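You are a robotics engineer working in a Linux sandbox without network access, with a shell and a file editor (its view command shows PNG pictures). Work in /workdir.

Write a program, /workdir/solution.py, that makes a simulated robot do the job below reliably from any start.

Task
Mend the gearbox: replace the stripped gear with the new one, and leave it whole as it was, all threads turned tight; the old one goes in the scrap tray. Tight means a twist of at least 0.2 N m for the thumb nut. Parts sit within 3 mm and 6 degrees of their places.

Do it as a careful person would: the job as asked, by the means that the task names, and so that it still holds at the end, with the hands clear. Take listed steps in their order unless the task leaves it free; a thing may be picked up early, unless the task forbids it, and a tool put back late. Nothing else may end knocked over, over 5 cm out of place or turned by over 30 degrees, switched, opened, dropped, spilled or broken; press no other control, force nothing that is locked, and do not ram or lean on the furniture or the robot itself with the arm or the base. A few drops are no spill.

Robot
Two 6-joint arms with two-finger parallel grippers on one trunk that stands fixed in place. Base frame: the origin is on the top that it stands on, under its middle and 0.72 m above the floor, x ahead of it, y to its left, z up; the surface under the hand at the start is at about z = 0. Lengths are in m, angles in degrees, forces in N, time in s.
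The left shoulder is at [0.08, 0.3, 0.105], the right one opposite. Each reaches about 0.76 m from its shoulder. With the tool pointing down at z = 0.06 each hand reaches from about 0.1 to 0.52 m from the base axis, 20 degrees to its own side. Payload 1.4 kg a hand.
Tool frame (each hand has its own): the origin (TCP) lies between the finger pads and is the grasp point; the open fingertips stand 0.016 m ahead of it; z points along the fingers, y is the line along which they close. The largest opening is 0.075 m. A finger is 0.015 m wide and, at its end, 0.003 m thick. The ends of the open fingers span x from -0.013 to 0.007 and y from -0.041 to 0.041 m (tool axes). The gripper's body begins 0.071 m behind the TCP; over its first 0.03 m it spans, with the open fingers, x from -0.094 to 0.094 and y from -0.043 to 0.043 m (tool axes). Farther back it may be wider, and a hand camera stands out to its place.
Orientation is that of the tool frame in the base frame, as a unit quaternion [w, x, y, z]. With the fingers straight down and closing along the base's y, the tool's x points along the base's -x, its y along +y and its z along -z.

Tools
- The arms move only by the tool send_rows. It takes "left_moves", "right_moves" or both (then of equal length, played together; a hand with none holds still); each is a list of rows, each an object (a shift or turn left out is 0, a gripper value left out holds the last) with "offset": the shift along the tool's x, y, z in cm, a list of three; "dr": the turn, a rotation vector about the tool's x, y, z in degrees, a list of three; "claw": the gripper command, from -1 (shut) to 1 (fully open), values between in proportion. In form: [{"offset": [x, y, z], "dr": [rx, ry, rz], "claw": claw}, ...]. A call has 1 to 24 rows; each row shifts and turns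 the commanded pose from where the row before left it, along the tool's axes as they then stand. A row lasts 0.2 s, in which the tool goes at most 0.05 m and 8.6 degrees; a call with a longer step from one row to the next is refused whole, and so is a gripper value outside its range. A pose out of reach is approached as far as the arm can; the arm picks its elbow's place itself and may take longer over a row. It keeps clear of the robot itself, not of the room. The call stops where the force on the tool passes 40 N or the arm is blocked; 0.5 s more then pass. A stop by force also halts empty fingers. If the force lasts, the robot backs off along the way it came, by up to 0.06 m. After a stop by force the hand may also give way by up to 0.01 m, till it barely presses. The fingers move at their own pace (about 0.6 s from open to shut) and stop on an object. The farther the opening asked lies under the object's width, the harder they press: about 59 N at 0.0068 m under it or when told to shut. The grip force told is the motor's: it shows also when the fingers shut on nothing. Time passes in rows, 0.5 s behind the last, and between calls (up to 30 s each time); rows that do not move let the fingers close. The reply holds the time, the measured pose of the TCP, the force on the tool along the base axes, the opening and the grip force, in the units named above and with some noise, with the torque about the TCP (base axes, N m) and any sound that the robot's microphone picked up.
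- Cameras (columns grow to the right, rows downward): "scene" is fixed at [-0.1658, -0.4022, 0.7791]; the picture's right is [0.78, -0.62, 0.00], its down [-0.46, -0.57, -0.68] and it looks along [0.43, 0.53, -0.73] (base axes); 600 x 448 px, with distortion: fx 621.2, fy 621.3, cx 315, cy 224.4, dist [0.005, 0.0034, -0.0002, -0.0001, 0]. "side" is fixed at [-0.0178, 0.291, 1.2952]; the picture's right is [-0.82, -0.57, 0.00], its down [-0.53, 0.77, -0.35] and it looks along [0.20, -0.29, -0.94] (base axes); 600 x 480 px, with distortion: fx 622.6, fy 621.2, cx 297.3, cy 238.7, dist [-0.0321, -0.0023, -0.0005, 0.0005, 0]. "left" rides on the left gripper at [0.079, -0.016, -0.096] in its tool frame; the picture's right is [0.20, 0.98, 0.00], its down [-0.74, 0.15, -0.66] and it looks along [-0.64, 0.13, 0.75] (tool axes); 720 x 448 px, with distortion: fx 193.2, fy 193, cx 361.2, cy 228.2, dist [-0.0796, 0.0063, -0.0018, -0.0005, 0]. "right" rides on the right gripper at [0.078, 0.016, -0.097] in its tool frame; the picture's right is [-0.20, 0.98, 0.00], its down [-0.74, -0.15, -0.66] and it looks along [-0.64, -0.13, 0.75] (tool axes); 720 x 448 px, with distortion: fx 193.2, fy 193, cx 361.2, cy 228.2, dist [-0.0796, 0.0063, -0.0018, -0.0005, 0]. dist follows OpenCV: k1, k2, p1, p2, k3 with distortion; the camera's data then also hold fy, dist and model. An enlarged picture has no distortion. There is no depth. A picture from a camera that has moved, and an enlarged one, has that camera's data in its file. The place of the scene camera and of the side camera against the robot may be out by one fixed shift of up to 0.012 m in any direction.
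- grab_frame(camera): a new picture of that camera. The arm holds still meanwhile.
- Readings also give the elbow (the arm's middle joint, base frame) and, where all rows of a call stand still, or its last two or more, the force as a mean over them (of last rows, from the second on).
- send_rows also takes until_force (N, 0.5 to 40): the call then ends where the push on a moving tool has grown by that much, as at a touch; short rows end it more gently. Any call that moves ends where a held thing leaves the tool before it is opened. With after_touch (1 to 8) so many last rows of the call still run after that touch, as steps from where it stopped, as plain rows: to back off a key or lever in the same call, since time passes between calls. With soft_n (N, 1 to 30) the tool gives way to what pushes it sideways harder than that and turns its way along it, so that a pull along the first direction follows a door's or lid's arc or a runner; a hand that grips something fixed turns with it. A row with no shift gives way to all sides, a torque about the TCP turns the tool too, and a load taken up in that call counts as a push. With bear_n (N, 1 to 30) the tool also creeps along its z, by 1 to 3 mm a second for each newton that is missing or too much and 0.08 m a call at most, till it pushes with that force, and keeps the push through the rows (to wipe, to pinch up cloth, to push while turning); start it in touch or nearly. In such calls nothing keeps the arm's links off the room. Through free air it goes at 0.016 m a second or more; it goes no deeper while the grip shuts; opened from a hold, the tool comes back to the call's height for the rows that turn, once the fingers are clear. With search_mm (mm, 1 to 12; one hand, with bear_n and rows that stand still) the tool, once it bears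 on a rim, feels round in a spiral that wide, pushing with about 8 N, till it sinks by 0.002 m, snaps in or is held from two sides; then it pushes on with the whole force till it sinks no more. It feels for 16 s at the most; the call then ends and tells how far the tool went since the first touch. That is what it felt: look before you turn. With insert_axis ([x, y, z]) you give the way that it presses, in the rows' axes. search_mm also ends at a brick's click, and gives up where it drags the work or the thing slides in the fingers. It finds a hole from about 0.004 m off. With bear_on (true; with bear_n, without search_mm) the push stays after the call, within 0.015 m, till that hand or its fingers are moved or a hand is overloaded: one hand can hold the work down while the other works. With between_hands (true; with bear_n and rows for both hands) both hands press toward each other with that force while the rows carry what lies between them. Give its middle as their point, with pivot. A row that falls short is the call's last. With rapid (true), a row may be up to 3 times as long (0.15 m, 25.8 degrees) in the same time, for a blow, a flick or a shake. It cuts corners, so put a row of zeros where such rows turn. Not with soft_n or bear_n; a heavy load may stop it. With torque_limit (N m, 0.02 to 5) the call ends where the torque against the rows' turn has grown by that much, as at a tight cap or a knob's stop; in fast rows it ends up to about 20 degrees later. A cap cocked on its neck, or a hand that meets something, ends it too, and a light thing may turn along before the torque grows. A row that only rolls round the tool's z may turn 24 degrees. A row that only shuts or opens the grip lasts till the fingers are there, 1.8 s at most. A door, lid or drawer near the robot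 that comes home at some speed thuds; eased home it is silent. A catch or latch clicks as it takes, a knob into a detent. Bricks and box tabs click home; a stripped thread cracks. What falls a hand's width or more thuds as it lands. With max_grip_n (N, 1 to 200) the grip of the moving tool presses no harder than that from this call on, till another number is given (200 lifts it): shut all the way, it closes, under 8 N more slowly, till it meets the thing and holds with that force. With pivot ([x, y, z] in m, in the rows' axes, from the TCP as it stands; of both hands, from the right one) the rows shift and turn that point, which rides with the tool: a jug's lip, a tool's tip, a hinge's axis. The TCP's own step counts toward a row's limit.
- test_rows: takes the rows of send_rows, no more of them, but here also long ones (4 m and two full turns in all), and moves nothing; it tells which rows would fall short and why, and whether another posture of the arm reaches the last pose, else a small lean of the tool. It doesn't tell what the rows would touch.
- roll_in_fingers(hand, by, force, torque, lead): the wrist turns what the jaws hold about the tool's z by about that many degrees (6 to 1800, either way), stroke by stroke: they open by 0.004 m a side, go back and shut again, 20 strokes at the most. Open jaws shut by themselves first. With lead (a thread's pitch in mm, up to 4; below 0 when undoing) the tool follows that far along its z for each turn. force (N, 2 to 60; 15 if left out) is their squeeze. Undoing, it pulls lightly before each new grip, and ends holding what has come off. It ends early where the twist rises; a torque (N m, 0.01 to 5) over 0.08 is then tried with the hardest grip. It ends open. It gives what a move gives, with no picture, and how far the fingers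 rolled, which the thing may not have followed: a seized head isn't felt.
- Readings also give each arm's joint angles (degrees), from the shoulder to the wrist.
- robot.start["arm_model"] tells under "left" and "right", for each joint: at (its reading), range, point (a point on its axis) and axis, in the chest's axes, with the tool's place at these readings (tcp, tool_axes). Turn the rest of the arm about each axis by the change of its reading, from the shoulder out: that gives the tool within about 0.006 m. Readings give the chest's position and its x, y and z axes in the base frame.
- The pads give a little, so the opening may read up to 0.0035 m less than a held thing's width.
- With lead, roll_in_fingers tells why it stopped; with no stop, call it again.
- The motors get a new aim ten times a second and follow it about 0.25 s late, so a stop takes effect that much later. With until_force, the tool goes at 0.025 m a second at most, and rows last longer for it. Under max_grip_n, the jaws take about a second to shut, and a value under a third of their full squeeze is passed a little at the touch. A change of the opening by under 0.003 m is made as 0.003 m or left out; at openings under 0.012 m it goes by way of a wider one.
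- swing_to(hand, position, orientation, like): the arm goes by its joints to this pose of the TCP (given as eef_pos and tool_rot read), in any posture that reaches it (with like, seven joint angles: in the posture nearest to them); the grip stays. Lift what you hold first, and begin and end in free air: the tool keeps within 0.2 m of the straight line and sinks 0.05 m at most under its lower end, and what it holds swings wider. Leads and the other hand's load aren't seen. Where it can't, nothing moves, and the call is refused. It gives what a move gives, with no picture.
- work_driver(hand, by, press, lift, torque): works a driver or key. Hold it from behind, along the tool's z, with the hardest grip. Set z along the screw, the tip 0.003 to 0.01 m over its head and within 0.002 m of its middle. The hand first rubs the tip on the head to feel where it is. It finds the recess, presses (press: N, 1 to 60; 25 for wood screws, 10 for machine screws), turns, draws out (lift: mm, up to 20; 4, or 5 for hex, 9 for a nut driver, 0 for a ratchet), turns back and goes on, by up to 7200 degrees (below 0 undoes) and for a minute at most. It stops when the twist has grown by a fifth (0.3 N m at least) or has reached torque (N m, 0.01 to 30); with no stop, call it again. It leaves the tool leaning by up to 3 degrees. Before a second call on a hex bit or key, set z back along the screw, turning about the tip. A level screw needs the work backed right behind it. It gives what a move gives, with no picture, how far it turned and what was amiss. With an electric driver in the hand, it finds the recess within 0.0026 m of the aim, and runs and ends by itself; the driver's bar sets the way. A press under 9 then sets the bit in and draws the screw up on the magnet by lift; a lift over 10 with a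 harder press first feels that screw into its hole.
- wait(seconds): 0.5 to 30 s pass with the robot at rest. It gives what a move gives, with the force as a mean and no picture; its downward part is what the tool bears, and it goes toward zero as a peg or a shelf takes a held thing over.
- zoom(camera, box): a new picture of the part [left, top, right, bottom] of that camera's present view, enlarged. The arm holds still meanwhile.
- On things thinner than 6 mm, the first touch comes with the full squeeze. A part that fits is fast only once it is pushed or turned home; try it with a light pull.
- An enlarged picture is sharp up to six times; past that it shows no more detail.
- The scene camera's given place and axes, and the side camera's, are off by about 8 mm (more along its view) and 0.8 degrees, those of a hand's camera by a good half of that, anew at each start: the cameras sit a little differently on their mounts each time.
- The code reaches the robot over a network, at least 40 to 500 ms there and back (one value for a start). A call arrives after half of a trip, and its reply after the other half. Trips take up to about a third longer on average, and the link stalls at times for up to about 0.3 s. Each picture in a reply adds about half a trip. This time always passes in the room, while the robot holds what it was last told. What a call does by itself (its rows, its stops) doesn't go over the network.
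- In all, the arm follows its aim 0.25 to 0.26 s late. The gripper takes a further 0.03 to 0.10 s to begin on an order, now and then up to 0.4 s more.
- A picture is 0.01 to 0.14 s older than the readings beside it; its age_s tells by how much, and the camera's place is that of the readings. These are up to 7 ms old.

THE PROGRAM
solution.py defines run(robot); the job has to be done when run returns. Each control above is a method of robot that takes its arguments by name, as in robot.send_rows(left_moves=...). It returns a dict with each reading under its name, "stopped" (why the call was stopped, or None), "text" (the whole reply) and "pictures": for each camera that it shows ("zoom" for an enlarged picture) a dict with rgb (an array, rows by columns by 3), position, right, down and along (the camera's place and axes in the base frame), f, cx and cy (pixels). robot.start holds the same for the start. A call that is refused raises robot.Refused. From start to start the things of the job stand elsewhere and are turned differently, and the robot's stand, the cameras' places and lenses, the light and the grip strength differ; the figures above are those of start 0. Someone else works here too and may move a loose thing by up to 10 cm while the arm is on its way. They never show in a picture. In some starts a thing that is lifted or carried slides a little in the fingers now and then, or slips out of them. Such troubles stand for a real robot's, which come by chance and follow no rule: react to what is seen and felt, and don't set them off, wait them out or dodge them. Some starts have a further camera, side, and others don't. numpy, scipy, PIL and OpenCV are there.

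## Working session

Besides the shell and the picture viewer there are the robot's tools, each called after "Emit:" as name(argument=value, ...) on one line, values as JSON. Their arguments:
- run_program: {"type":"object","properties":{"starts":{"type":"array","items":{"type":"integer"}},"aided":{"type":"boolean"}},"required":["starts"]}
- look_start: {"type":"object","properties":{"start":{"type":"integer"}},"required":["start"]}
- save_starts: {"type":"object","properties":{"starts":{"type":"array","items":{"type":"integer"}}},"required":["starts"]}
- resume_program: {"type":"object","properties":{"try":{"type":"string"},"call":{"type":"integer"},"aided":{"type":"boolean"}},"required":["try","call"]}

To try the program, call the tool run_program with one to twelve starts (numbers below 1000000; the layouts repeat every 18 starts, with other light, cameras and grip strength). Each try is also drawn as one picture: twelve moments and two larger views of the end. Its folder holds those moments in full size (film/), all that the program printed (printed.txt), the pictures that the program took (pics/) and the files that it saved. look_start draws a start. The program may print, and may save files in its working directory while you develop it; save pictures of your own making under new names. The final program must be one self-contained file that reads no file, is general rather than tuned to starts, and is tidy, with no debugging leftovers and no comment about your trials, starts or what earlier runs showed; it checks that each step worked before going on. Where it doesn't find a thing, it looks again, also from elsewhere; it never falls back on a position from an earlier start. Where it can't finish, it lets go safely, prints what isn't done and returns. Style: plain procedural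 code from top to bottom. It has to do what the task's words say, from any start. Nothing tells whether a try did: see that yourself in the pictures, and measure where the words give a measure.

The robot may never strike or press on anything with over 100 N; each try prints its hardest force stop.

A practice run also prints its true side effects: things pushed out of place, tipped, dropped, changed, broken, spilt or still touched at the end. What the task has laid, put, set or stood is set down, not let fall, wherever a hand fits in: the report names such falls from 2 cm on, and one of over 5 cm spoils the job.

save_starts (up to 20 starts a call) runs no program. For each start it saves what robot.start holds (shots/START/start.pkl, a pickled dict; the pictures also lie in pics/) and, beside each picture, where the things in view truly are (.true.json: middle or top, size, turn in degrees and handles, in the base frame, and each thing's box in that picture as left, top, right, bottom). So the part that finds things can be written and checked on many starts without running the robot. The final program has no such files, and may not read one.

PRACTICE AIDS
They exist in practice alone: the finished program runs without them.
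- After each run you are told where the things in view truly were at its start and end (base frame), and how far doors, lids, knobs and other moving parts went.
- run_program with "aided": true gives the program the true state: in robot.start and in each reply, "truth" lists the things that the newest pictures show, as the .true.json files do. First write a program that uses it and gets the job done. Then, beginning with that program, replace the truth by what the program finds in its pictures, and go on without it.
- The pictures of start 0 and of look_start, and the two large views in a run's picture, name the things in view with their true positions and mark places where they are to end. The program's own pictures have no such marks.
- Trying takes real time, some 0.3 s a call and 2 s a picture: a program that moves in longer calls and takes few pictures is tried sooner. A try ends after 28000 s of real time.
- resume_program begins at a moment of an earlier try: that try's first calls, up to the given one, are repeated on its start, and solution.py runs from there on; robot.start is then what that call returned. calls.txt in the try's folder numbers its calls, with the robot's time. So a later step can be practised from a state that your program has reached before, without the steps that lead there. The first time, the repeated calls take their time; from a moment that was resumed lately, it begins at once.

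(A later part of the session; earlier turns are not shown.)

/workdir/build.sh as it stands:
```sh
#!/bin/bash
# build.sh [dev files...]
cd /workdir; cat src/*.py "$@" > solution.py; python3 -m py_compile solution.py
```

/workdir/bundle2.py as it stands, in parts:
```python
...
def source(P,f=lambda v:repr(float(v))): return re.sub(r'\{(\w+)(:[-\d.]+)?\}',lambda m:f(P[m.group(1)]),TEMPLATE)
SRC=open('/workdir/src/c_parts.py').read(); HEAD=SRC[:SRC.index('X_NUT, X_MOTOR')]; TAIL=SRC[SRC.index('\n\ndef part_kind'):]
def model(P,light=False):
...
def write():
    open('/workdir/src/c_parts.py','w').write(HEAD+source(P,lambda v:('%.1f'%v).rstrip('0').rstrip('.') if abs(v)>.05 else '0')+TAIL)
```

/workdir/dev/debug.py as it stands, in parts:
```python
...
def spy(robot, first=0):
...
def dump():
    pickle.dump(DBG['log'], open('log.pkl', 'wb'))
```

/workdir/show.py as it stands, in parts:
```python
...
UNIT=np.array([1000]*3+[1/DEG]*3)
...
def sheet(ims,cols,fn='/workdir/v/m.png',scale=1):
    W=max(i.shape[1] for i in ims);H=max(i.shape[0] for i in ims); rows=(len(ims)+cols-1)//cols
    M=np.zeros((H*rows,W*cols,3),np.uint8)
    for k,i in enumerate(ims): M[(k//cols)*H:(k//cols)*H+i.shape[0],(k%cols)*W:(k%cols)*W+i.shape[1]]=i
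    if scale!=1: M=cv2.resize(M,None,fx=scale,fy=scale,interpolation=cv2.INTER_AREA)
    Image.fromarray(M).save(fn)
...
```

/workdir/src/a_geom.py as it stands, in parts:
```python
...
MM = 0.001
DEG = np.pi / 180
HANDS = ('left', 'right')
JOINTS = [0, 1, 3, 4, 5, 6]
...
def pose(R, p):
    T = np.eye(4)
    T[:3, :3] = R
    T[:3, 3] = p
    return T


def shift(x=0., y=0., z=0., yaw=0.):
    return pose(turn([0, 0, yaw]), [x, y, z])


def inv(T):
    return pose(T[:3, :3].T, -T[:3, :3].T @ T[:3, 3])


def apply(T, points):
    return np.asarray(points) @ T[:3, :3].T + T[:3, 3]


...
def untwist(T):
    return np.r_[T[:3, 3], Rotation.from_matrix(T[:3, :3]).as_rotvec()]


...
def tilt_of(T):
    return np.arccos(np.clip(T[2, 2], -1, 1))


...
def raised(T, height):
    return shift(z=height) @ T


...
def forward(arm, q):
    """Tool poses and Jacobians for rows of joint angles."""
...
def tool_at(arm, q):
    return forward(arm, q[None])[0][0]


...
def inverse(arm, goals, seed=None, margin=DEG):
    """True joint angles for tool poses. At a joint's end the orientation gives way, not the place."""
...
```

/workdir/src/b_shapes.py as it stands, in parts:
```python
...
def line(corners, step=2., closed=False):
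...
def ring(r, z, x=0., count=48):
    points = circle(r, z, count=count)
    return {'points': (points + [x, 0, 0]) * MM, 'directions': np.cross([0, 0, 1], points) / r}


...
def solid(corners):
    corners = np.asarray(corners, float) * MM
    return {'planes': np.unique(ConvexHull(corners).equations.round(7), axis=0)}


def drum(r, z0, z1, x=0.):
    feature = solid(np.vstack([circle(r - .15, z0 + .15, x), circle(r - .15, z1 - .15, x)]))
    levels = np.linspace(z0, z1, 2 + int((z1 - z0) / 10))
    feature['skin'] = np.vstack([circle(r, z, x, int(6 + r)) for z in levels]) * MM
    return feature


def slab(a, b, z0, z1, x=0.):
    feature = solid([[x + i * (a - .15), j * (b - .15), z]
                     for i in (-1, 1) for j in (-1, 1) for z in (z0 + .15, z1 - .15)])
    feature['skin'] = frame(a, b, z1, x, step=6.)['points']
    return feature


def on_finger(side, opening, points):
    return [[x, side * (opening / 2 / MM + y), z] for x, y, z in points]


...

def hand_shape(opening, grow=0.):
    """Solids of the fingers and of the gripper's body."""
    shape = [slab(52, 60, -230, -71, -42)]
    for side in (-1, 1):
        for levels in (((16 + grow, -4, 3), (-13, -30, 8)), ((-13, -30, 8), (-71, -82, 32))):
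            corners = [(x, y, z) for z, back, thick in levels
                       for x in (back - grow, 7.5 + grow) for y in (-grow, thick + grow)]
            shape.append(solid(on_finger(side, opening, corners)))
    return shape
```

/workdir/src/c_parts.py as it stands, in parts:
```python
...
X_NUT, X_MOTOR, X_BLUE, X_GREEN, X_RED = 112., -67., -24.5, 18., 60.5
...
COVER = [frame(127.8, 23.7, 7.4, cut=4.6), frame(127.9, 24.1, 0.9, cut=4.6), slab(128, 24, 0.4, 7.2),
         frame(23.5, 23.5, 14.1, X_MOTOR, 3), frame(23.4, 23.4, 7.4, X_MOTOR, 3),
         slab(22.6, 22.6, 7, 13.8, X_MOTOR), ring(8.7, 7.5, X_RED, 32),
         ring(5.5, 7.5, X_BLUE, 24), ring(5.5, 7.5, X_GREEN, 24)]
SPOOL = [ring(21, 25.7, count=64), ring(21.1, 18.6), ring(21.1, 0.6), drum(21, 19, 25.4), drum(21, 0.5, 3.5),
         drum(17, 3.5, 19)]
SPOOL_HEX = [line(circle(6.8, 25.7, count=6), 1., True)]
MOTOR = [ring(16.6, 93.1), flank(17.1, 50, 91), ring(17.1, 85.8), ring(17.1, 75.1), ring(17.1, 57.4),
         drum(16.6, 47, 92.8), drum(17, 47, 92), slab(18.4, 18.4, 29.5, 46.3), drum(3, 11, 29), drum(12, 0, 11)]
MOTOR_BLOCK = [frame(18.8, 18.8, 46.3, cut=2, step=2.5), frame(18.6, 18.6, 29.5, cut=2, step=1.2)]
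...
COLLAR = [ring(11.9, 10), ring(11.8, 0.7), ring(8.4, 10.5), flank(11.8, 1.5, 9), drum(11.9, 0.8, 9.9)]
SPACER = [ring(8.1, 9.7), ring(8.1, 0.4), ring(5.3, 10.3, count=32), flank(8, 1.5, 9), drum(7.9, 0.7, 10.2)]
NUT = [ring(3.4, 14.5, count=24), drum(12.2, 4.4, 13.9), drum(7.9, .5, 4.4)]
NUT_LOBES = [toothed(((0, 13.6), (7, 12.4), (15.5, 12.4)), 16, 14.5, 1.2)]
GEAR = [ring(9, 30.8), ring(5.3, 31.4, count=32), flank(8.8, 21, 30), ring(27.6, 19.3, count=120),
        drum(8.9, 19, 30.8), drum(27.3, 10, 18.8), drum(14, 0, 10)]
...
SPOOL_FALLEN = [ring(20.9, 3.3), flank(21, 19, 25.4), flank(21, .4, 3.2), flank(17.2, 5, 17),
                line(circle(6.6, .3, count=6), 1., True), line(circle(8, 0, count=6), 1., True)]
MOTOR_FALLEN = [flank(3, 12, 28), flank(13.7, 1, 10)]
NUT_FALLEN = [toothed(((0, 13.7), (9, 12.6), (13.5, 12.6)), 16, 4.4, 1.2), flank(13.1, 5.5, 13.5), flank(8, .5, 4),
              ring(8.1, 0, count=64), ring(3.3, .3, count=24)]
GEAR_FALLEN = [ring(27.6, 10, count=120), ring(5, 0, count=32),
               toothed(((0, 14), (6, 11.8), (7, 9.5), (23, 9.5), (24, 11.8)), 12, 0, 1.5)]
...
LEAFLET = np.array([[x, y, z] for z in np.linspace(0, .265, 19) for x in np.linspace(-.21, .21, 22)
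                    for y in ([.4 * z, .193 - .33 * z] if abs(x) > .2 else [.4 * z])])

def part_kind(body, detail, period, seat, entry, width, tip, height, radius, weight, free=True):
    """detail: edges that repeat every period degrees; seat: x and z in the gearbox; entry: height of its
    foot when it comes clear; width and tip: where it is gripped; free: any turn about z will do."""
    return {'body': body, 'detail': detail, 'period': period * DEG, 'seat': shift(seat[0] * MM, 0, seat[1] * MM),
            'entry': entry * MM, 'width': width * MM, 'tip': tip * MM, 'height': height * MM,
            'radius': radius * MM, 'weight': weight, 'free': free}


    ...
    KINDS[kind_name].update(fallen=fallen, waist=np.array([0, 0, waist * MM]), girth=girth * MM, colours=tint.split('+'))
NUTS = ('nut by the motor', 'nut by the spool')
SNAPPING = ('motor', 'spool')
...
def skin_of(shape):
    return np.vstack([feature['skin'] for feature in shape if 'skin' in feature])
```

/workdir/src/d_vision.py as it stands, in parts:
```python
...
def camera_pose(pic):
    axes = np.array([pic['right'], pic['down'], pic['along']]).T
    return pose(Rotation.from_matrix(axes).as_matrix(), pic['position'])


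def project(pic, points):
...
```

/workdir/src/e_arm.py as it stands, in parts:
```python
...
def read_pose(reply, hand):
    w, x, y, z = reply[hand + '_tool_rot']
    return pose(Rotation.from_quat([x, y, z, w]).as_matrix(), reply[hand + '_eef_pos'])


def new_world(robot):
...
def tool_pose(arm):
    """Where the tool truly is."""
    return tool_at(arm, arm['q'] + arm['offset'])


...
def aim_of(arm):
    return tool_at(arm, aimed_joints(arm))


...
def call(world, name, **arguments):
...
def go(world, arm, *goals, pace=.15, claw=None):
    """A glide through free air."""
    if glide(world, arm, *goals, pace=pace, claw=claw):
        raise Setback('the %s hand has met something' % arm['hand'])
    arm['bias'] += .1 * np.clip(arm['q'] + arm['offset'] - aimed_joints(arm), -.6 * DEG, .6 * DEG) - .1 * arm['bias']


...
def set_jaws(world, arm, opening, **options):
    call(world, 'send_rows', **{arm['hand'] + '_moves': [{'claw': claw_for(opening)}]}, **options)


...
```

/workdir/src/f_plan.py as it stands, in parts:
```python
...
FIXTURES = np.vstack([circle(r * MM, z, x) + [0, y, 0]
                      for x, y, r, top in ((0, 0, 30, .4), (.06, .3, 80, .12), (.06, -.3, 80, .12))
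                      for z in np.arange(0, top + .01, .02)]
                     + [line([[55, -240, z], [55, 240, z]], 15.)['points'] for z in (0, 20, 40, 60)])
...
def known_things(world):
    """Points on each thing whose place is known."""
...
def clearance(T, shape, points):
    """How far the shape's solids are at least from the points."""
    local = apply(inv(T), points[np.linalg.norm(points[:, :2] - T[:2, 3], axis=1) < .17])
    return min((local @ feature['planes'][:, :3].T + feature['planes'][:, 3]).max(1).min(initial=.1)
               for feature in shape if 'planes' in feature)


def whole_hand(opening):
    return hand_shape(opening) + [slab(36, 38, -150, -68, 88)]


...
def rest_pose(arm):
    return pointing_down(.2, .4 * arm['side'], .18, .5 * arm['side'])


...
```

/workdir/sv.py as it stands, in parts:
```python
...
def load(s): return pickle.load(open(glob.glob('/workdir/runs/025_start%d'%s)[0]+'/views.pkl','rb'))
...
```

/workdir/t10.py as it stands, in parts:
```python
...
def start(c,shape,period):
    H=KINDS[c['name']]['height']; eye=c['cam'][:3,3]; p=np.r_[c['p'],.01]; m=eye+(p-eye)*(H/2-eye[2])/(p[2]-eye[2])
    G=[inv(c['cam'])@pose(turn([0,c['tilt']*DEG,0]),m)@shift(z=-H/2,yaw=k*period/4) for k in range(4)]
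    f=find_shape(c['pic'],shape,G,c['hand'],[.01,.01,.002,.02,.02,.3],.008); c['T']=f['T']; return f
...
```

View /workdir/v/m.png

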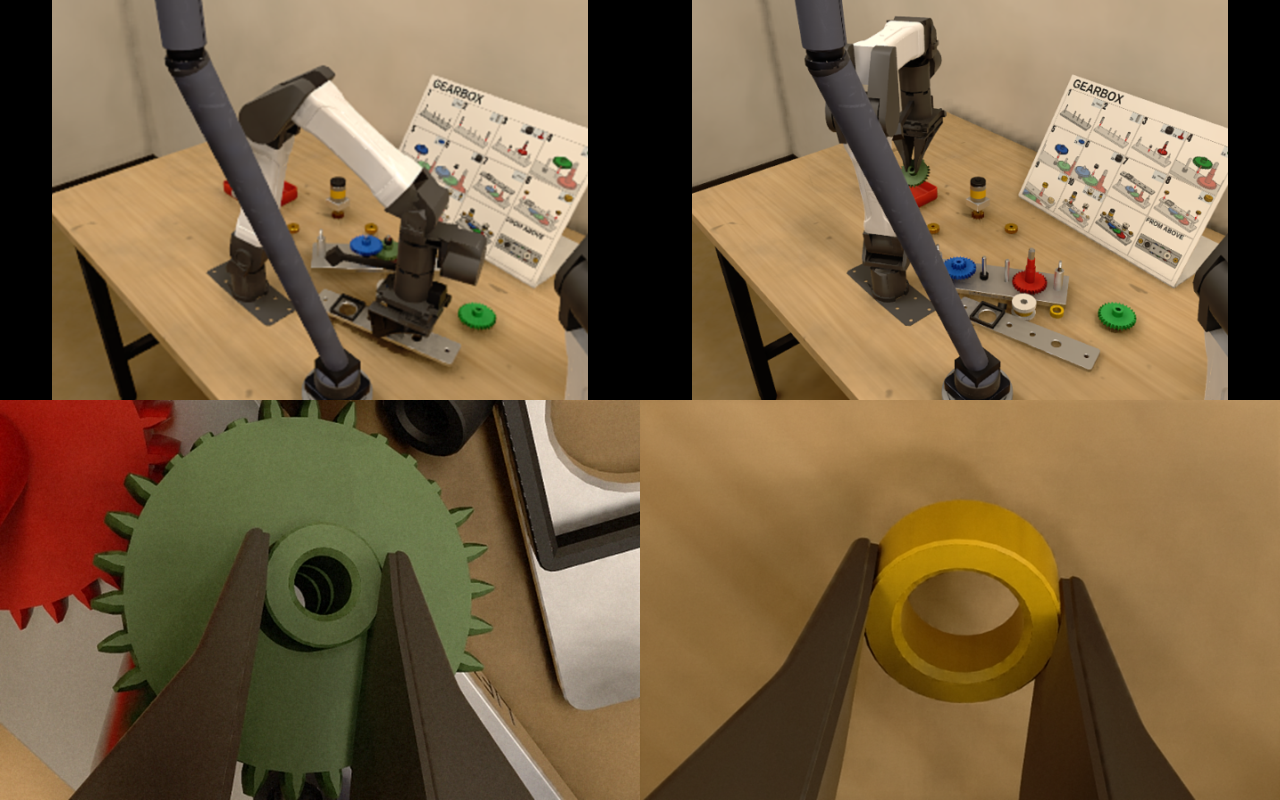

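```bash
cd /workdir; python - <<'E'
exec(open('show.py').read().split("if __name__")[0])
d='runs/036_start89'
w=pickle.load(open(d+'/ck99.pkl','rb'))
log=pickle.load(open(d+'/log.pkl','rb'))
for e in log:
    if 'reply' in e and e['n'] in (115,117,118,122,124,125):
        r=e['reply']; T=read_pose(r,'left'); print(e['n'],T[:3,3]*1000,'x axis',T[:3,0],'z',T[:3,2],r['left_joint angles'],r['left_contact_force'],r['left_torque'],r['left_elbow'])
        if e['n']==118: T0=T
things=known_things(w); things['fix']=FIXTURES
for k,p in things.items(): print(k, '%.1f'%(1000*clearance(T0,whole_hand(.024),p)))
for e in log:
    if 'reply' in e and e['n'] in range(100,130) and e['reply'].get('truth'):
        print(e['n'],[(t['name'],t.get('centre') or t.get('top')) for t in e['reply']['truth']][:12]); break
E
```

```text
115 [167.9 152.4  33.1] x axis [-0.8  -0.6   0.03] z [-0.04  0.01 -1.  ] [39.4, -12.9, 0.0, 137.7, 57.4, 89.0, 76.3] [0.4, -0.6, 0.7] [0.05, 0.03, -0.03] [0.0298, 0.3249, 0.362]
117 [168.4 153.1  30.1] x axis [-0.8  -0.6   0.02] z [-0.04  0.01 -1.  ] [39.3, -12.6, 0.0, 138.1, 56.7, 89.1, 76.3] [-2.9, -0.8, 10.6] [0.34, -0.81, 0.14] [0.031, 0.324, 0.3632]
118 [168.6 153.   27.3] x axis [-0.8  -0.6   0.02] z [-0.03  0.01 -1.  ] [39.3, -12.7, 0.0, 138.8, 55.7, 89.3, 76.4] [-4.9, 0.3, 20.1] [0.72, -1.77, 0.26] [0.0301, 0.3239, 0.3629]
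122 [138.3 108.9  29.6] x axis [-0.68 -0.73 -0.01] z [-0.01  0.03 -1.  ] [56.0, -11.7, 0.0, 137.2, 56.6, 90.4, 102.8] [-0.4, -0.5, 1.4] [0.01, 0.02, -0.01] [0.041, 0.328, 0.3639]
124 [137.6 108.8  18.8] x axis [-0.68 -0.73 -0.01] z [-0.02  0.04 -1.  ] [56.0, -10.3, 0.0, 138.8, 53.9, 90.2, 103.0] [0.0, -0.1, 2.4] [0.03, 0.03, 0.03] [0.0449, 0.323, 0.365]
125 [137.2 107.4  18.3] x axis [-0.68 -0.73 -0.  ] z [-0.02  0.03 -1.  ] [56.1, -10.4, 0.0, 139.0, 53.4, 89.9, 103.0] [1.3, 0.9, 12.1] [-0.04, -0.05, 0.02] [0.0449, 0.323, 0.365]
gearbox 20.0
spool 100.0
motor 100.0
collar 40.3
nut by the motor 100.0
nut by the spool 14.4
cover 17.6
spacer 100.0
blue gear 100.0
stripped gear 66.6
new gear 100.0
tray 100.0
leaflet 100.0
fix 37.8
100 [('gearbox base', [0.313, 0.288, 0.038]), ('output gear', [0.276, 0.24, 0.054]), ('gear', [0.253, -0.063, 0.016]), ('blue gear', [0.328, 0.307, 0.04]), ('pillar', [0.244, 0.199, 0.035]), ('gearbox cover', [0.313, 0.288, 0.063]), ('shaft collar', [0.276, 0.24, 0.068]), ('thumb nut', [0.381, 0.376, 0.07]), ('thumb nut', [0.244, 0.199, 0.07]), ('winch motor', [0.122, 0.472, 0.048]), ('spool', [0.235, 0.37, 0.013]), ('stripped gear', [0.302, 0.273, 0.03])]
```

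View /workdir/runs/036_start89/film/05_197s.png

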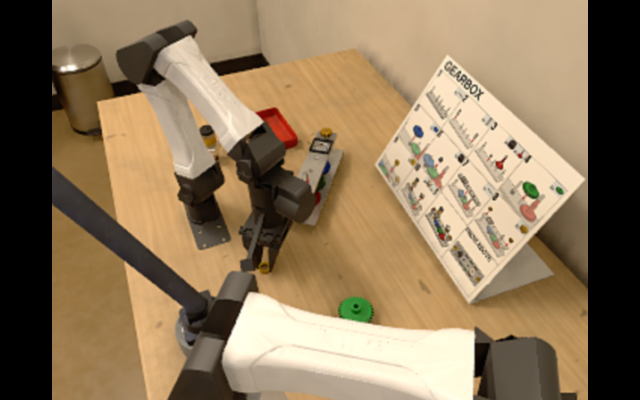

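```bash
cd /workdir; cat > dev/x9.py <<'E'


def run(robot):
    world = new_world(spy(robot))
    arm = world['arms']['right']
    cam = robot.start['pictures']['scene']
    C = camera_pose(cam)
    out = []
    place = np.array([.33, -.12, .2])
    ray = place - C[:3, 3]; ray /= np.linalg.norm(ray)
    side = np.cross(ray, [0, 0, 1]); side /= np.linalg.norm(side)
    down = np.cross(ray, side); down *= -np.sign(down[2])
    poses = []
    for z in (down, (down + side) / 2 ** .5, (down - side) / 2 ** .5):
        for y in (ray, -ray):
            poses.append(pose(np.c_[np.cross(y, z), y, z], place))
    for x in (ray, -ray):
        poses.append(pose(np.c_[x, np.cross(down, x), down], place))
    for T in poses:
        x, y, z, w = Rotation.from_matrix(T[:3, :3]).as_quat().tolist()
        try:
            call(world, 'swing_to', hand='right', position=T[:3, 3].tolist(), orientation=[w, x, y, z])
        except robot.Refused:
            continue
        for opening in (.024, .075):
            set_jaws(world, arm, opening)
            c = apply(inv(C), apply(tool_pose(arm), [0, 0, -.07]))
            u = project(cam, c); h = .16 * cam['f'] / c[2]
            pic = world['robot'].zoom(camera='scene', box=[int(u[0] - h), int(u[1] - h * .75), int(u[0] + h), int(u[1] + h * .75)])['pictures']['zoom']
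            out.append((pic, tool_pose(arm), arm['opening']))
    pickle.dump(out, open('hand.pkl', 'wb'))
    print(len(out))
E
./build.sh dev/debug.py dev/x9.py
```

```text
(no output)
```

Emit:
run_program(starts=[0])

```text
start 0: the program ran to its end; ended at 2 s after 8 calls; force stops 0; side effects: none; picture: runs/038_start0/film.png
truly, at the start (base frame, m): gearbox base middle [0.399, -0.011, 0.038], turned -88.0 degrees; output gear middle [0.401, -0.071, 0.054], turned -88.0 degrees; gear middle [0.239, -0.177, 0.016], turned -100.0 degrees; blue gear middle [0.398, 0.014, 0.04], turned -88.0 degrees; pillar middle [0.395, 0.101, 0.035], turned -88.0 degrees; pillar middle [0.402, -0.123, 0.035], turned -88.0 degrees; gearbox cover middle [0.399, -0.011, 0.063], turned -88.0 degrees; shaft collar middle [0.401, -0.071, 0.068], turned -88.0 degrees; thumb nut middle [0.395, 0.101, 0.07], turned -88.0 degrees; thumb nut middle [0.402, -0.123, 0.07], turned -88.0 degrees; winch motor middle [0.396, 0.056, 0.082], turned -88.0 degrees; spool middle [0.401, -0.071, 0.088], turned -88.0 degrees; stripped gear middle [0.399, -0.029, 0.03], turned -88.0 degrees; scrap tray top [0.239, 0.153, 0.004], turned 137.0 degrees; scrap tray middle [0.239, 0.153, 0.015], turned 137.0 degrees; leaflet middle [0.587, -0.15, 0.133], turned -95.0 degrees
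truly, at the end (base frame, m): gearbox base middle [0.399, -0.011, 0.038], turned -88.0 degrees; output gear middle [0.401, -0.071, 0.054], turned -88.0 degrees; gear middle [0.239, -0.177, 0.016], turned -100.0 degrees; blue gear middle [0.398, 0.014, 0.04], turned -88.0 degrees; pillar middle [0.395, 0.101, 0.035], turned -88.0 degrees; pillar middle [0.402, -0.123, 0.035], turned -88.0 degrees; gearbox cover middle [0.399, -0.011, 0.063], turned -88.0 degrees; shaft collar middle [0.401, -0.071, 0.068], turned -88.0 degrees; thumb nut middle [0.395, 0.101, 0.07], turned -88.0 degrees; thumb nut middle [0.402, -0.123, 0.07], turned -88.0 degrees; winch motor middle [0.396, 0.056, 0.082], turned -88.0 degrees; spool middle [0.401, -0.071, 0.088], turned -88.0 degrees; stripped gear middle [0.399, -0.029, 0.03], turned -88.0 degrees; scrap tray top [0.239, 0.153, 0.004], turned 137.0 degrees; scrap tray middle [0.239, 0.153, 0.015], turned 137.0 degrees; leaflet middle [0.587, -0.15, 0.133], turned -95.0 degrees
0
```

```bash
cd /workdir; cat runs/038_start0/trace.txt | cut -c1-200 | head -3; cat > dev/x9.py <<'E'


def run(robot):
    world = new_world(spy(robot))
    cam = robot.start['pictures']['scene']
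    C = camera_pose(cam)
    out = []
    for hand in HANDS:
        arm = world['arms'][hand]
        found = {}
        for place in itertools.product((.2, .3, .4), (.0, .1, .2, .3), (.2, .3)):
            place = np.array(place) * [1, arm['side'], 1]
            ray = place - C[:3, 3]; ray /= np.linalg.norm(ray)
            u = project(cam, apply(inv(C), place))
            if (u < 110).any() or u[0] > 490 or u[1] > 340: continue
            side = np.cross(ray, [0, 0, 1]); side /= np.linalg.norm(side)
            down = np.cross(ray, side); down *= -np.sign(down[2])
            for key in ('y+', 'y-', 'x+', 'x-'):
                for a in range(-90, 91, 15):
                    z = down * np.cos(a * DEG) + side * np.sin(a * DEG)
                    v = ray * (1 if key[1] == '+' else -1)
                    T = pose(np.c_[np.cross(v, z), v, z] if key[0] == 'y' else np.c_[v, np.cross(z, v), z], place)
                    q, e = inverse(arm, [T], margin=3 * DEG)
                    if np.abs(e).max() < .002: found.setdefault(key, []).append((abs(a), T))
        for key, L in found.items():
            for _, T in sorted(L, key=lambda t: t[0])[:4]:
                x, y, z, w = Rotation.from_matrix(T[:3, :3]).as_quat().tolist()
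                try:
                    call(world, 'swing_to', hand=hand, position=T[:3, 3].tolist(), orientation=[w, x, y, z])
                except robot.Refused:
                    continue
                for opening in (.024, .075):
                    set_jaws(world, arm, opening)
                    c = apply(inv(C), apply(tool_pose(arm), [0, 0, -.07]))
                    u = project(cam, c); h = .16 * cam['f'] / c[2]
                    box = np.clip([u[0] - h, u[1] - h * .75, u[0] + h, u[1] + h * .75], 0, [599, 447] * 2).astype(int).tolist()
                    pic = world['robot'].zoom(camera='scene', box=box)['pictures']['zoom']
                    out.append((pic, tool_pose(arm), arm['opening'], hand + key))
                break
        T = rest_pose(arm); x, y, z, w = Rotation.from_matrix(T[:3, :3]).as_quat().tolist()
        call(world, 'swing_to', hand=hand, position=T[:3, 3].tolist(), orientation=[w, x, y, z])
    pickle.dump(out, open('hand.pkl', 'wb'))
    print([o[3] for o in out])
E
./build.sh dev/debug.py dev/x9.py
```

```text
[1 0s] REFUSED swing_to it found no way there; nothing moved
[2 0s] REFUSED swing_to it found no way there; nothing moved
[3 0s] REFUSED swing_to it found no way there; nothing moved
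```

Emit:
run_program(starts=[0])

```text
start 0: the program crashed; ended at 23 s after 17 calls; force stops 0; side effects: none; picture: runs/039_start0/film.png
truly, at the start (base frame, m): gearbox base middle [0.399, -0.011, 0.038], turned -88.0 degrees; output gear middle [0.401, -0.071, 0.054], turned -88.0 degrees; gear middle [0.239, -0.177, 0.016], turned -100.0 degrees; blue gear middle [0.398, 0.014, 0.04], turned -88.0 degrees; pillar middle [0.395, 0.101, 0.035], turned -88.0 degrees; pillar middle [0.402, -0.123, 0.035], turned -88.0 degrees; gearbox cover middle [0.399, -0.011, 0.063], turned -88.0 degrees; shaft collar middle [0.401, -0.071, 0.068], turned -88.0 degrees; thumb nut middle [0.395, 0.101, 0.07], turned -88.0 degrees; thumb nut middle [0.402, -0.123, 0.07], turned -88.0 degrees; winch motor middle [0.396, 0.056, 0.082], turned -88.0 degrees; spool middle [0.401, -0.071, 0.088], turned -88.0 degrees; stripped gear middle [0.399, -0.029, 0.03], turned -88.0 degrees; scrap tray top [0.239, 0.153, 0.004], turned 137.0 degrees; scrap tray middle [0.239, 0.153, 0.015], turned 137.0 degrees; leaflet middle [0.587, -0.15, 0.133], turned -95.0 degrees
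truly, at the end (base frame, m): gearbox base middle [0.399, -0.011, 0.038], turned -88.0 degrees; output gear middle [0.401, -0.071, 0.054], turned -88.0 degrees; gear middle [0.239, -0.177, 0.016], turned -100.0 degrees; blue gear middle [0.398, 0.014, 0.04], turned -88.0 degrees; pillar middle [0.395, 0.101, 0.035], turned -88.0 degrees; pillar middle [0.402, -0.123, 0.035], turned -88.0 degrees; gearbox cover middle [0.399, -0.011, 0.063], turned -88.0 degrees; shaft collar middle [0.401, -0.071, 0.068], turned -88.0 degrees; thumb nut middle [0.395, 0.101, 0.07], turned -88.0 degrees; thumb nut middle [0.402, -0.123, 0.07], turned -88.0 degrees; winch motor middle [0.396, 0.056, 0.082], turned -88.0 degrees; spool middle [0.401, -0.071, 0.088], turned -88.0 degrees; stripped gear middle [0.399, -0.029, 0.03], turned -88.0 degrees; scrap tray top [0.239, 0.153, 0.004], turned 137.0 degrees; leaflet middle [0.587, -0.15, 0.133], turned -95.0 degrees; scrap tray middle [0.239, 0.153, 0.015], turned 137.0 degrees
Traceback (most recent call last):
  File "solution.py", line 2139, in run
    call(world, 'swing_to', hand=hand, position=T[:3, 3].tolist(), orientation=[w, x, y, z])
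    ~~~~^^^^^^^^^^^^^^^^^^^^^^^^^^^^^^^^^^^^^^^^^^^^^^^^^^^^^^^^^^^^^^^^^^^^^^^^^^^^^^^^^^^^
  File "solution.py", line 712, in call
    reply = getattr(world['robot'], name)(**arguments)
  File "solution.py", line 2014, in method
    r = getattr(robot, name)(**k)
Refused: it found no way there; nothing moved
```

```bash
cd /workdir; python - <<'E'
s=open('dev/x9.py').read()
a=s.index("                x, y, z, w = Rotation"); b=s.index("                for opening")
s=s[:a]+"                try:\n                    go(world, arm, raised(aim_of(arm), max(0, .17 - aim_of(arm)[2, 3])), T)\n                except Setback:\n                    continue\n"+s[b:]
a=s.index("        T = rest_pose(arm)"); b=s.index("    pickle.dump")
s=s[:a]+"        try:\n            go(world, arm, rest_pose(arm))\n        except Setback:\n            pass\n"+s[b:]
open('dev/x9.py','w').write(s)
E
./build.sh dev/debug.py dev/x9.py
```

```text
(no output)
```

Emit:
run_program(starts=[0])

```text
start 0: the program ran to its end; ended at 68 s after 27 calls; force stops 0; side effects: none; picture: runs/040_start0/film.png
truly, at the start (base frame, m): gearbox base middle [0.399, -0.011, 0.038], turned -88.0 degrees; output gear middle [0.401, -0.071, 0.054], turned -88.0 degrees; gear middle [0.239, -0.177, 0.016], turned -100.0 degrees; blue gear middle [0.398, 0.014, 0.04], turned -88.0 degrees; pillar middle [0.395, 0.101, 0.035], turned -88.0 degrees; pillar middle [0.402, -0.123, 0.035], turned -88.0 degrees; gearbox cover middle [0.399, -0.011, 0.063], turned -88.0 degrees; shaft collar middle [0.401, -0.071, 0.068], turned -88.0 degrees; thumb nut middle [0.395, 0.101, 0.07], turned -88.0 degrees; thumb nut middle [0.402, -0.123, 0.07], turned -88.0 degrees; winch motor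 middle [0.396, 0.056, 0.082], turned -88.0 degrees; spool middle [0.401, -0.071, 0.088], turned -88.0 degrees; stripped gear middle [0.399, -0.029, 0.03], turned -88.0 degrees; scrap tray top [0.239, 0.153, 0.004], turned 137.0 degrees; scrap tray middle [0.239, 0.153, 0.015], turned 137.0 degrees; leaflet middle [0.587, -0.15, 0.133], turned -95.0 degrees
truly, at the end (base frame, m): gearbox base middle [0.399, -0.011, 0.038], turned -88.0 degrees; output gear middle [0.401, -0.071, 0.054], turned -88.0 degrees; gear middle [0.239, -0.177, 0.016], turned -100.0 degrees; blue gear middle [0.398, 0.014, 0.04], turned -88.0 degrees; pillar middle [0.395, 0.101, 0.035], turned -88.0 degrees; pillar middle [0.402, -0.123, 0.035], turned -88.0 degrees; gearbox cover middle [0.399, -0.011, 0.063], turned -88.0 degrees; shaft collar middle [0.401, -0.071, 0.068], turned -88.0 degrees; thumb nut middle [0.395, 0.101, 0.07], turned -88.0 degrees; thumb nut middle [0.402, -0.123, 0.07], turned -88.0 degrees; winch motor middle [0.396, 0.056, 0.082], turned -88.0 degrees; spool middle [0.401, -0.071, 0.088], turned -88.0 degrees; stripped gear middle [0.399, -0.029, 0.03], turned -88.0 degrees; scrap tray top [0.239, 0.153, 0.004], turned 137.0 degrees; scrap tray middle [0.239, 0.153, 0.015], turned 137.0 degrees
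['lefty+', 'lefty+', 'leftx+', 'leftx+', 'leftx-', 'leftx-', 'lefty-', 'lefty-']
```

```bash
cd /workdir; cat > t11.py <<'E'
exec(open('show.py').read().split("if __name__")[0])
H=pickle.load(open('runs/040_start0/hand.pkl','rb'))
ims=[]
for pic,T,o,k in [H[0],H[6],H[2],H[5]]:
    T=inv(camera_pose(pic))@T
    s=2.2
    U,V=np.meshgrid((np.arange(300*s)+.5)/s-150,(np.arange(250*s)+.5)/s-220)
    P=np.dstack([U,0*U,V]) if 'y' in k[4:] else np.dstack([0*U,U,V])
    uv=project(pic,apply(T,P*MM)).astype(np.float32)
    im=cv2.remap(pic['rgb'],uv[...,0],uv[...,1],cv2.INTER_CUBIC)
    im=(255*(im/255.)**.55).astype(np.uint8); g=im.copy()
    for v in range(-220,30,20): cv2.line(g,(0,int((v+220)*s)),(2000,int((v+220)*s)),(0,255,255),1); cv2.putText(im,str(v),(0,int((v+220)*s)),0,.4,(255,0,255),1)
    for u in range(-140,150,20): cv2.line(g,(int((u+150)*s),0),(int((u+150)*s),2000),(0,255,255) if u else (255,0,0),1); cv2.putText(im,str(u),(int((u+150)*s),540),0,.4,(255,0,255),1)
    im=cv2.addWeighted(im,.8,g,.2,0); cv2.putText(im,k+' %.0f'%(o*1000),(40,15),0,.5,(255,0,0),1); ims.append(im)
sheet(ims,2)
E
python t11.py
```

```text
(no output)
```

View /workdir/v/m.png

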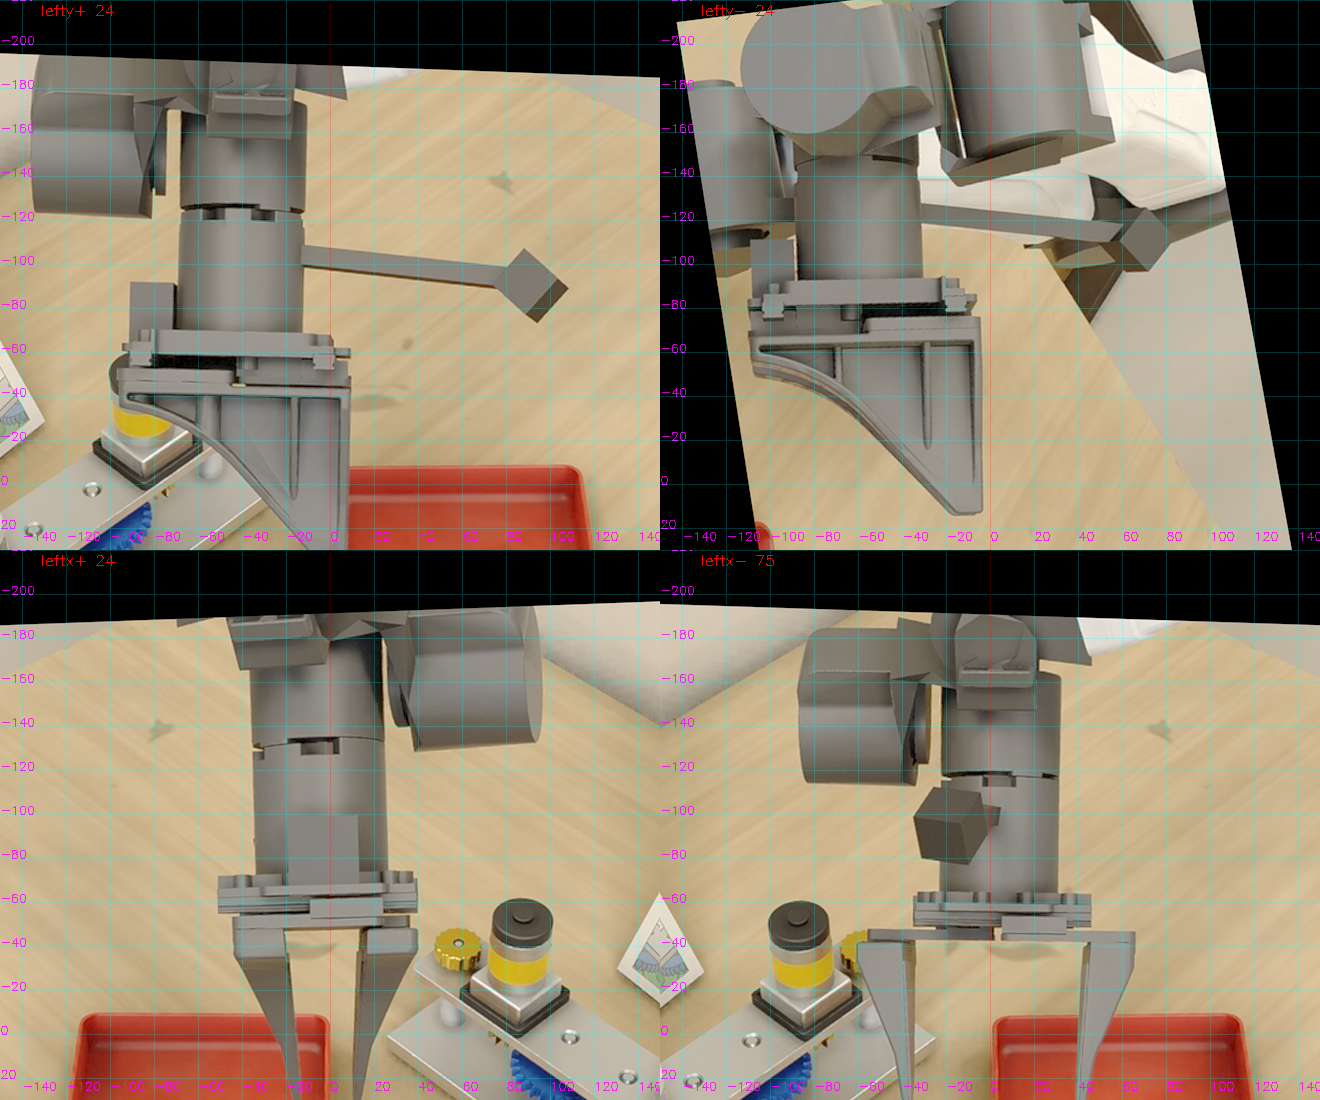

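```bash
cd /workdir; cat lay.py; cat plansim.py; python - <<'E'
exec(open('show.py').read().split("if __name__")[0])
w=pickle.load(open('runs/036_start89/ck99.pkl','rb'))
a=w['arms']['left']; print(a['axis'],a['point'],a['tool'],a['at']/DEG)
H=pickle.load(open('runs/040_start0/hand.pkl','rb'))
for pic,T,o,k in H[::2]:
    q=inverse(a,[T])[0]; J=forward(a,q)[1][0]; print(k,q/DEG,'axis5 in tool',T[:3,:3].T@J[3:,4], 'axis4',T[:3,:3].T@J[3:,3])
E
```

```text
import json,glob,pickle,numpy as np
def truth(s):
    th={}
    for f in glob.glob(f'/workdir/shots/{s%18}/pics/*.true.json'):
        for t in json.load(open(f))['things']:
            if 'centre' in t: th[t['name']]=t
            elif t['name'] not in th: th[t['name']]=dict(t,centre=t['top'])
    return th
if __name__=='__main__':
  import matplotlib; 
"""offline planning on the true layouts"""
exec(open('/workdir/show.py').read().split("if __name__")[0])
from lay import truth
import time
def say(*a): pass
LEAF={4:(.52,-.108,-92),8:(.58,-.1,-90),9:(.538,.025,-93)}
def true_world(s):
    class R: start=pickle.load(open('/workdir/shots/%d/start.pkl'%s,'rb'))
    w=new_world(R); t=truth(s); P=lambda n: shift(*t[n]['centre'][:2],0,t[n]['yaw']*DEG)
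    w['state'][24:]=*t['gearbox base']['centre'][:2],t['gearbox base']['yaw']*DEG; w['gearbox']='found'
    w['tray']=P('scrap tray'); w['leaflet']=(shift(*LEAF[s][:2],0,LEAF[s][2]*DEG) if s in LEAF else P('leaflet'))@shift(0,-.0965)
    w['parts']['new gear'].update(where='table',T=P('gear'))
    w['free']=(np.abs(GRID[...,1])<.56)&(GRID[...,0]>.06)&(GRID[...,0]<.6)
    return w
def draw(w,extra):
    im=np.full((260,600,3),235,np.uint8); px=lambda p:(int(300-p[1]*450),int(255-p[0]*450))
    for p in np.vstack([obstacles(w)]+extra): cv2.circle(im,px(p),1,(0,0,int(min(255,p[2]*2000))),-1)
    return im
ims=[]
for s in map(int,sys.argv[1:]):
    w=true_world(s); t0=time.time(); out=[]; extra=[]
    f=lambda n,c,a,G:'%s %s%.0f/%d'%(n.split()[-1][:3] if n[:3]=='nut' else n[:4],a['hand'][0].upper() if a else '-',c,round(np.degrees(np.arcsin(-G[2,0]))) if a else 0)
    w['kept for cover']=None
    hold={n:w['parts'][n]['where'] for n in list(KINDS)[:5]}
    for n in hold: w['parts'][n]['where']='lost'
    w['kept for cover']=plan_parking(w,'cover')[3]
    for n in hold: w['parts'][n]['where']='box'
    for n in list(KINDS)[:8]:
        c,a,G,spot=plan_parking(w,n); out.append(f(n,c,a,G))
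        if n in NUTS and a: out[-1]+='(%d)'%(np.ptp(stroke_of(w,a,n))/DEG)
        if a: w['parts'][n].update(where='table',T=spot)
        if n=='cover': w['kept for cover']=None
    for n,goal in (('stripped gear',raised(w['tray'],.004)),('new gear',seat_pose(w,'new gear'))):
        c,a,G=plan_move(w,n,part_pose(w,n),goal); out.append(f(n,c,a,G))
        if c>25:
            c,a,G,spot=plan_parking(w,n,goal); out.append('via:'+f(n,c,a,G))
            if a: extra.append(apply(spot,circle(.03,.2)))
        if n[0]=='s': w['parts'][n].update(where='table',T=goal)
    print(s,' | '.join(out),'%.0fs'%(time.time()-t0),flush=True)
    ims.append(draw(w,extra)); cv2.putText(ims[-1],str(s),(5,20),0,.7,(255,0,0),2)
sheet(ims,3,'/workdir/v/plan%s.png'%sys.argv[1],scale=.75)
[[ 0.    0.   -1.  ]
 [ 0.01  1.    0.  ]
 [ 0.01  1.    0.  ]
 [ 0.01  1.    0.  ]
 [ 1.   -0.01 -0.03]
 [ 0.03  0.01  1.  ]] [[0.06 0.3  0.06]
 [0.08 0.3  0.1 ]
 [0.19 0.3  0.34]
 [0.45 0.3  0.35]
 [0.48 0.3  0.28]
 [0.44 0.3  0.24]] [[-1.   -0.   -0.03  0.39]
 [-0.    1.   -0.01  0.3 ]
 [ 0.03 -0.01 -1.    0.11]
 [ 0.    0.    0.    1.  ]] [ 0.51 25.47 76.1  80.02 89.63  0.53]
lefty+ [[43.33 17.22 79.56 82.07 43.19  1.77]] axis5 in tool [-1.   -0.03 -0.  ] axis4 [-0.02  0.68 -0.73]
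leftx+ [[ 49.28   6.71  85.28  80.7   43.8  -80.03]] axis5 in tool [-0.17  0.98 -0.  ] axis4 [ 0.68  0.12 -0.72]
leftx- [[37.77  8.96 97.22 78.45 43.52 83.77]] axis5 in tool [-0.11 -0.99 -0.  ] axis4 [-0.68  0.07 -0.73]
lefty- [[122.65 -86.49 157.12  73.13 166.67 -85.99]] axis5 in tool [-0.07  1.    0.  ] axis4 [0.23 0.01 0.97]
```

```bash
cd /workdir; cat > t12.py <<'E'
exec(open('show.py').read().split("if __name__")[0])
for d in sorted(glob.glob('runs/03[26]_*')):
    try: log=pickle.load(open(d+'/log.pkl','rb'))
    except Exception: continue
    leaf=[t for e in log if 'reply' in e for t in e['reply'].get('truth') or [] if t['name']=='leaflet' and 'centre' in t]
    cks=sorted(glob.glob(d+'/ck*.pkl'),key=lambda f:int(f.split('ck')[-1][:-4]))
    if not leaf or not cks: continue
    w=pickle.load(open(cks[min(3,len(cks)-1)],'rb'))
    P=lambda t: shift(*t['centre'][:2],0,t['yaw']*DEG)@shift(0,-.0965)
    L=apply(P(leaf[0]),LEAFLET); moved=np.linalg.norm(np.array(leaf[0]['centre'])-leaf[-1]['centre'])
    best=(1,0,0); bo=1
    for e in log:
        if 'reply' not in e or 'time' not in e['reply'] or 'left_eef_pos' not in e['reply']: continue
        for h in HANDS:
            a=w['arms'][h]; q=np.radians(e['reply'][h+'_joint angles'])[JOINTS]
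            if e['reply'][h+'_eef_pos'][0]<.25: continue
            T=tool_at(a,q+w['state'][a['slot']:a['slot']+6])
            g=clearance(T@shift(-.044,0,0,q[5]),[slab(30,30,-206,-146,-62)],L); best=min(best,(g,e['n'],h)); bo=min(bo,clearance(T,whole_hand(.04),L))
    est=w['leaflet']
    print(d[-11:],'housing %.0f at %s %s'%(best[0]*1000,best[1],best[2]),'old model %.0f'%(bo*1000),'moved %.0f'%(moved*1000), 'est err',(untwist(inv(P(leaf[0]))@est)*UNIT)[[0,1,5]] if est is not None else None)
E
python t12.py
```

```text
032_start72 housing 26 at 816 right old model 10 moved 0 est err [-89.2  37.5 -18. ]
032_start73 housing 11 at 1 left old model 2 moved 0 est err [-3.49 -3.68 -2.  ]
032_start77 housing 15 at 153 left old model -6 moved 0 est err [22.58  3.7  -3.  ]
032_start78 housing 30 at 1 left old model 19 moved 0 est err [4.34 1.41 0.  ]
032_start79 housing 36 at 2 right old model 11 moved 0 est err [-10.03  -5.18  -2.  ]
032_start80 housing 62 at 1 left old model 77 moved 0 est err [-6.36 -7.79  3.  ]
032_start81 housing 21 at 1 left old model 23 moved 0 est err [ 2.34 -5.52  1.  ]
032_start82 housing 14 at 1 right old model -4 moved 0 est err [-1.9   0.66  2.  ]
032_start83 housing 17 at 128 left old model 9 moved 0 est err [-15.77   5.81  -4.  ]
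032_start84 housing -11 at 795 right old model -7 moved 1 est err [ 0.71 25.05  5.  ]
032_start85 housing -0 at 1 right old model -13 moved 0 est err [ 8.5  10.64  2.  ]
036_start86 housing 51 at 1 right old model 65 moved 0 est err [-96.91 -79.81 -38.  ]
036_start87 housing 25 at 261 left old model 21 moved 0 est err [ -0.45 -11.79  -1.  ]
036_start88 housing 20 at 1 left old model 27 moved 0 est err [-17.94  -0.57   4.  ]
036_start89 housing 27 at 1 left old model 27 moved 0 est err [9.76 5.89 4.  ]
036_start90 housing 23 at 857 right old model 14 moved 0 est err [-85.21  37.85 -15.  ]
036_start91 housing 10 at 1 left old model 3 moved 0 est err [25.19  1.35  1.  ]
036_start92 housing 44 at 1 right old model 46 moved 0 est err [ 24.46 -33.86   0.  ]
036_start93 housing 44 at 1 right old model 52 moved 0 est err [-24.79  -0.01   0.  ]
```

```bash
cd /workdir; mkdir -p old/v6; cp src/*.py old/v6/; cat ed.py build.sh
python - <<'E'
from ed import sub
s=open('src/b_shapes.py').read()
a=s.index('def hand_shape')
s=s[:a]+'''FINGER = ((16, -4, 3), (-13, -31, 8), (-37, -56, 18), (-47, -95, 23), (-71, -95, 29))  # z, back and thickness
WRIST = [slab(30, 30, -206, -146, -62)]


def hand_shape(opening, grow=0.):
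    """Solids of the fingers and of the gripper's body."""
    shape = [slab(52, 43, -116, -71, -42)]
    for side, levels in itertools.product((-1, 1), zip(FINGER, FINGER[1:])):
        corners = [(x, y, z + grow * (z > 0)) for z, back, thick in levels
                   for x in (back - grow, 7.5 + grow) for y in (-grow, thick + grow)]
        shape.append(solid(on_finger(side, opening, corners)))
    return shape


def whole_hand(opening):
    return hand_shape(opening) + [drum(34, -230, -116, -44), slab(64, 36, -132, -86, 44)]


def lowest_of_hand(poses, opening):
    """How low the hand reaches at these poses, with a margin round all but the fingertips."""
    finger = [(x, y, z) for x, z, thick in ((7, 16, 3), (-4, 16, 3), (-97, -43, 27)) for y in (0, thick)]
    camera = [(x, y, z) for x, z in ((91, -85), (109, -103)) for y in (-36, 36)]
    corners = np.array(on_finger(1, opening, finger) + on_finger(-1, opening, finger) + camera) * MM
    return (poses[..., 2, :3] @ corners.T).min(-1) + poses[..., 2, 3]
'''
open('src/b_shapes.py','w').write(s)

s=open('src/c_parts.py').read()
a=s.index('def part_kind'); b=s.index("NUTS = (")
s=s[:a]+'''def part_kind(body, fallen, colours, seat, entry, width, tip, waist, height, girth=None, radius=None, weight=.3,
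              detail=(), period=360, free=True):
    """seat: x and z in the gearbox. entry: height of its foot when it comes clear of the gearbox.
    width and tip: its thickness and the fingertips' height where it is gripped standing; girth and waist: the
    same when it has fallen over. detail: edges that repeat every period degrees. free: any turn about z will do."""
    return {'body': body, 'fallen': fallen, 'detail': list(detail), 'period': period * DEG, 'free': free,
            'colours': colours, 'seat': shift(seat[0] * MM, 0, seat[1] * MM), 'entry': entry * MM,
            'width': width * MM, 'tip': tip * MM, 'girth': (girth or width) * MM, 'waist': np.array([0, 0, waist * MM]),
            'height': height * MM, 'radius': (radius or (girth or width) / 2) * MM, 'weight': weight}


def nut_kind(x, tip):
    return part_kind(NUT, NUT_FALLEN, ['yellow'], (x, 63), entry=77, width=27.5, tip=tip, waist=9, height=14,
                     weight=.4, detail=NUT_LOBES, period=22.5)


def gear_kind(colour, seat):
    return part_kind(GEAR, GEAR_FALLEN, [colour], seat, entry=64, width=18, tip=23, waist=14.5, height=31, girth=64,
                     period=30)


KINDS = {
    'spool': part_kind(SPOOL, SPOOL_FALLEN, ['grey', 'yellow'], (X_RED, 75), entry=94.5, width=42, tip=9, waist=19,
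                       height=26, detail=SPOOL_HEX, period=60, free=False),
    'motor': part_kind(MOTOR, MOTOR_FALLEN, ['black', 'yellow'], (X_MOTOR, 34), entry=70, width=34, tip=58, waist=66,
                       height=96, radius=27, weight=2.6, detail=MOTOR_BLOCK, period=90, free=False),
    'collar': part_kind(COLLAR, [ring(8.4, -.3)], ['yellow'], (X_RED, 63), entry=94.5, width=24, tip=3, waist=5,
                        height=10, weight=.1),
    'nut by the motor': nut_kind(-X_NUT, 8),
    'nut by the spool': nut_kind(X_NUT, 5),
    'cover': part_kind(COVER, [], ['grey'], (0, 56), entry=94.5, width=48.6, tip=1, waist=4, height=14, radius=130,
                       weight=1.9, free=False),
    'spacer': part_kind(SPACER, [ring(5.3, -.2, count=32)], ['black'], (X_GREEN, 45), entry=64, width=15.8, tip=3.5,
                        waist=5, height=10, weight=0),
    'blue gear': gear_kind('blue', (X_BLUE, 24)),
    'stripped gear': gear_kind('dull green', (X_GREEN, 14)),
    'new gear': gear_kind('green', (X_GREEN, 14)),
}
'''+s[b:]
s+='''

def heights_of(name, T):
    """The heights of the part's lowest and highest points at the pose T."""
    z = apply(T, skin_of(KINDS[name]['body']))[:, 2]
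    return (T[2, 3] if tilt_of(T) < DEG else z.min()), z.max()


def waist_of(name, T):
    return apply(T, KINDS[name]['waist'])
'''
open('src/c_parts.py','w').write(s)
E
```

```text
def sub(f,a,b,n=1):
    f='/workdir/src/'+f if '/' not in f else f
    s=open(f).read(); assert s.count(a)>=1,(f,a)
    assert n==0 or s.count(a)==1,('many',f,a)
    open(f,'w').write(s.replace(a,b))
#!/bin/bash
# build.sh [dev files...]
cd /workdir; cat src/*.py "$@" > solution.py; python3 -m py_compile solution.py
```

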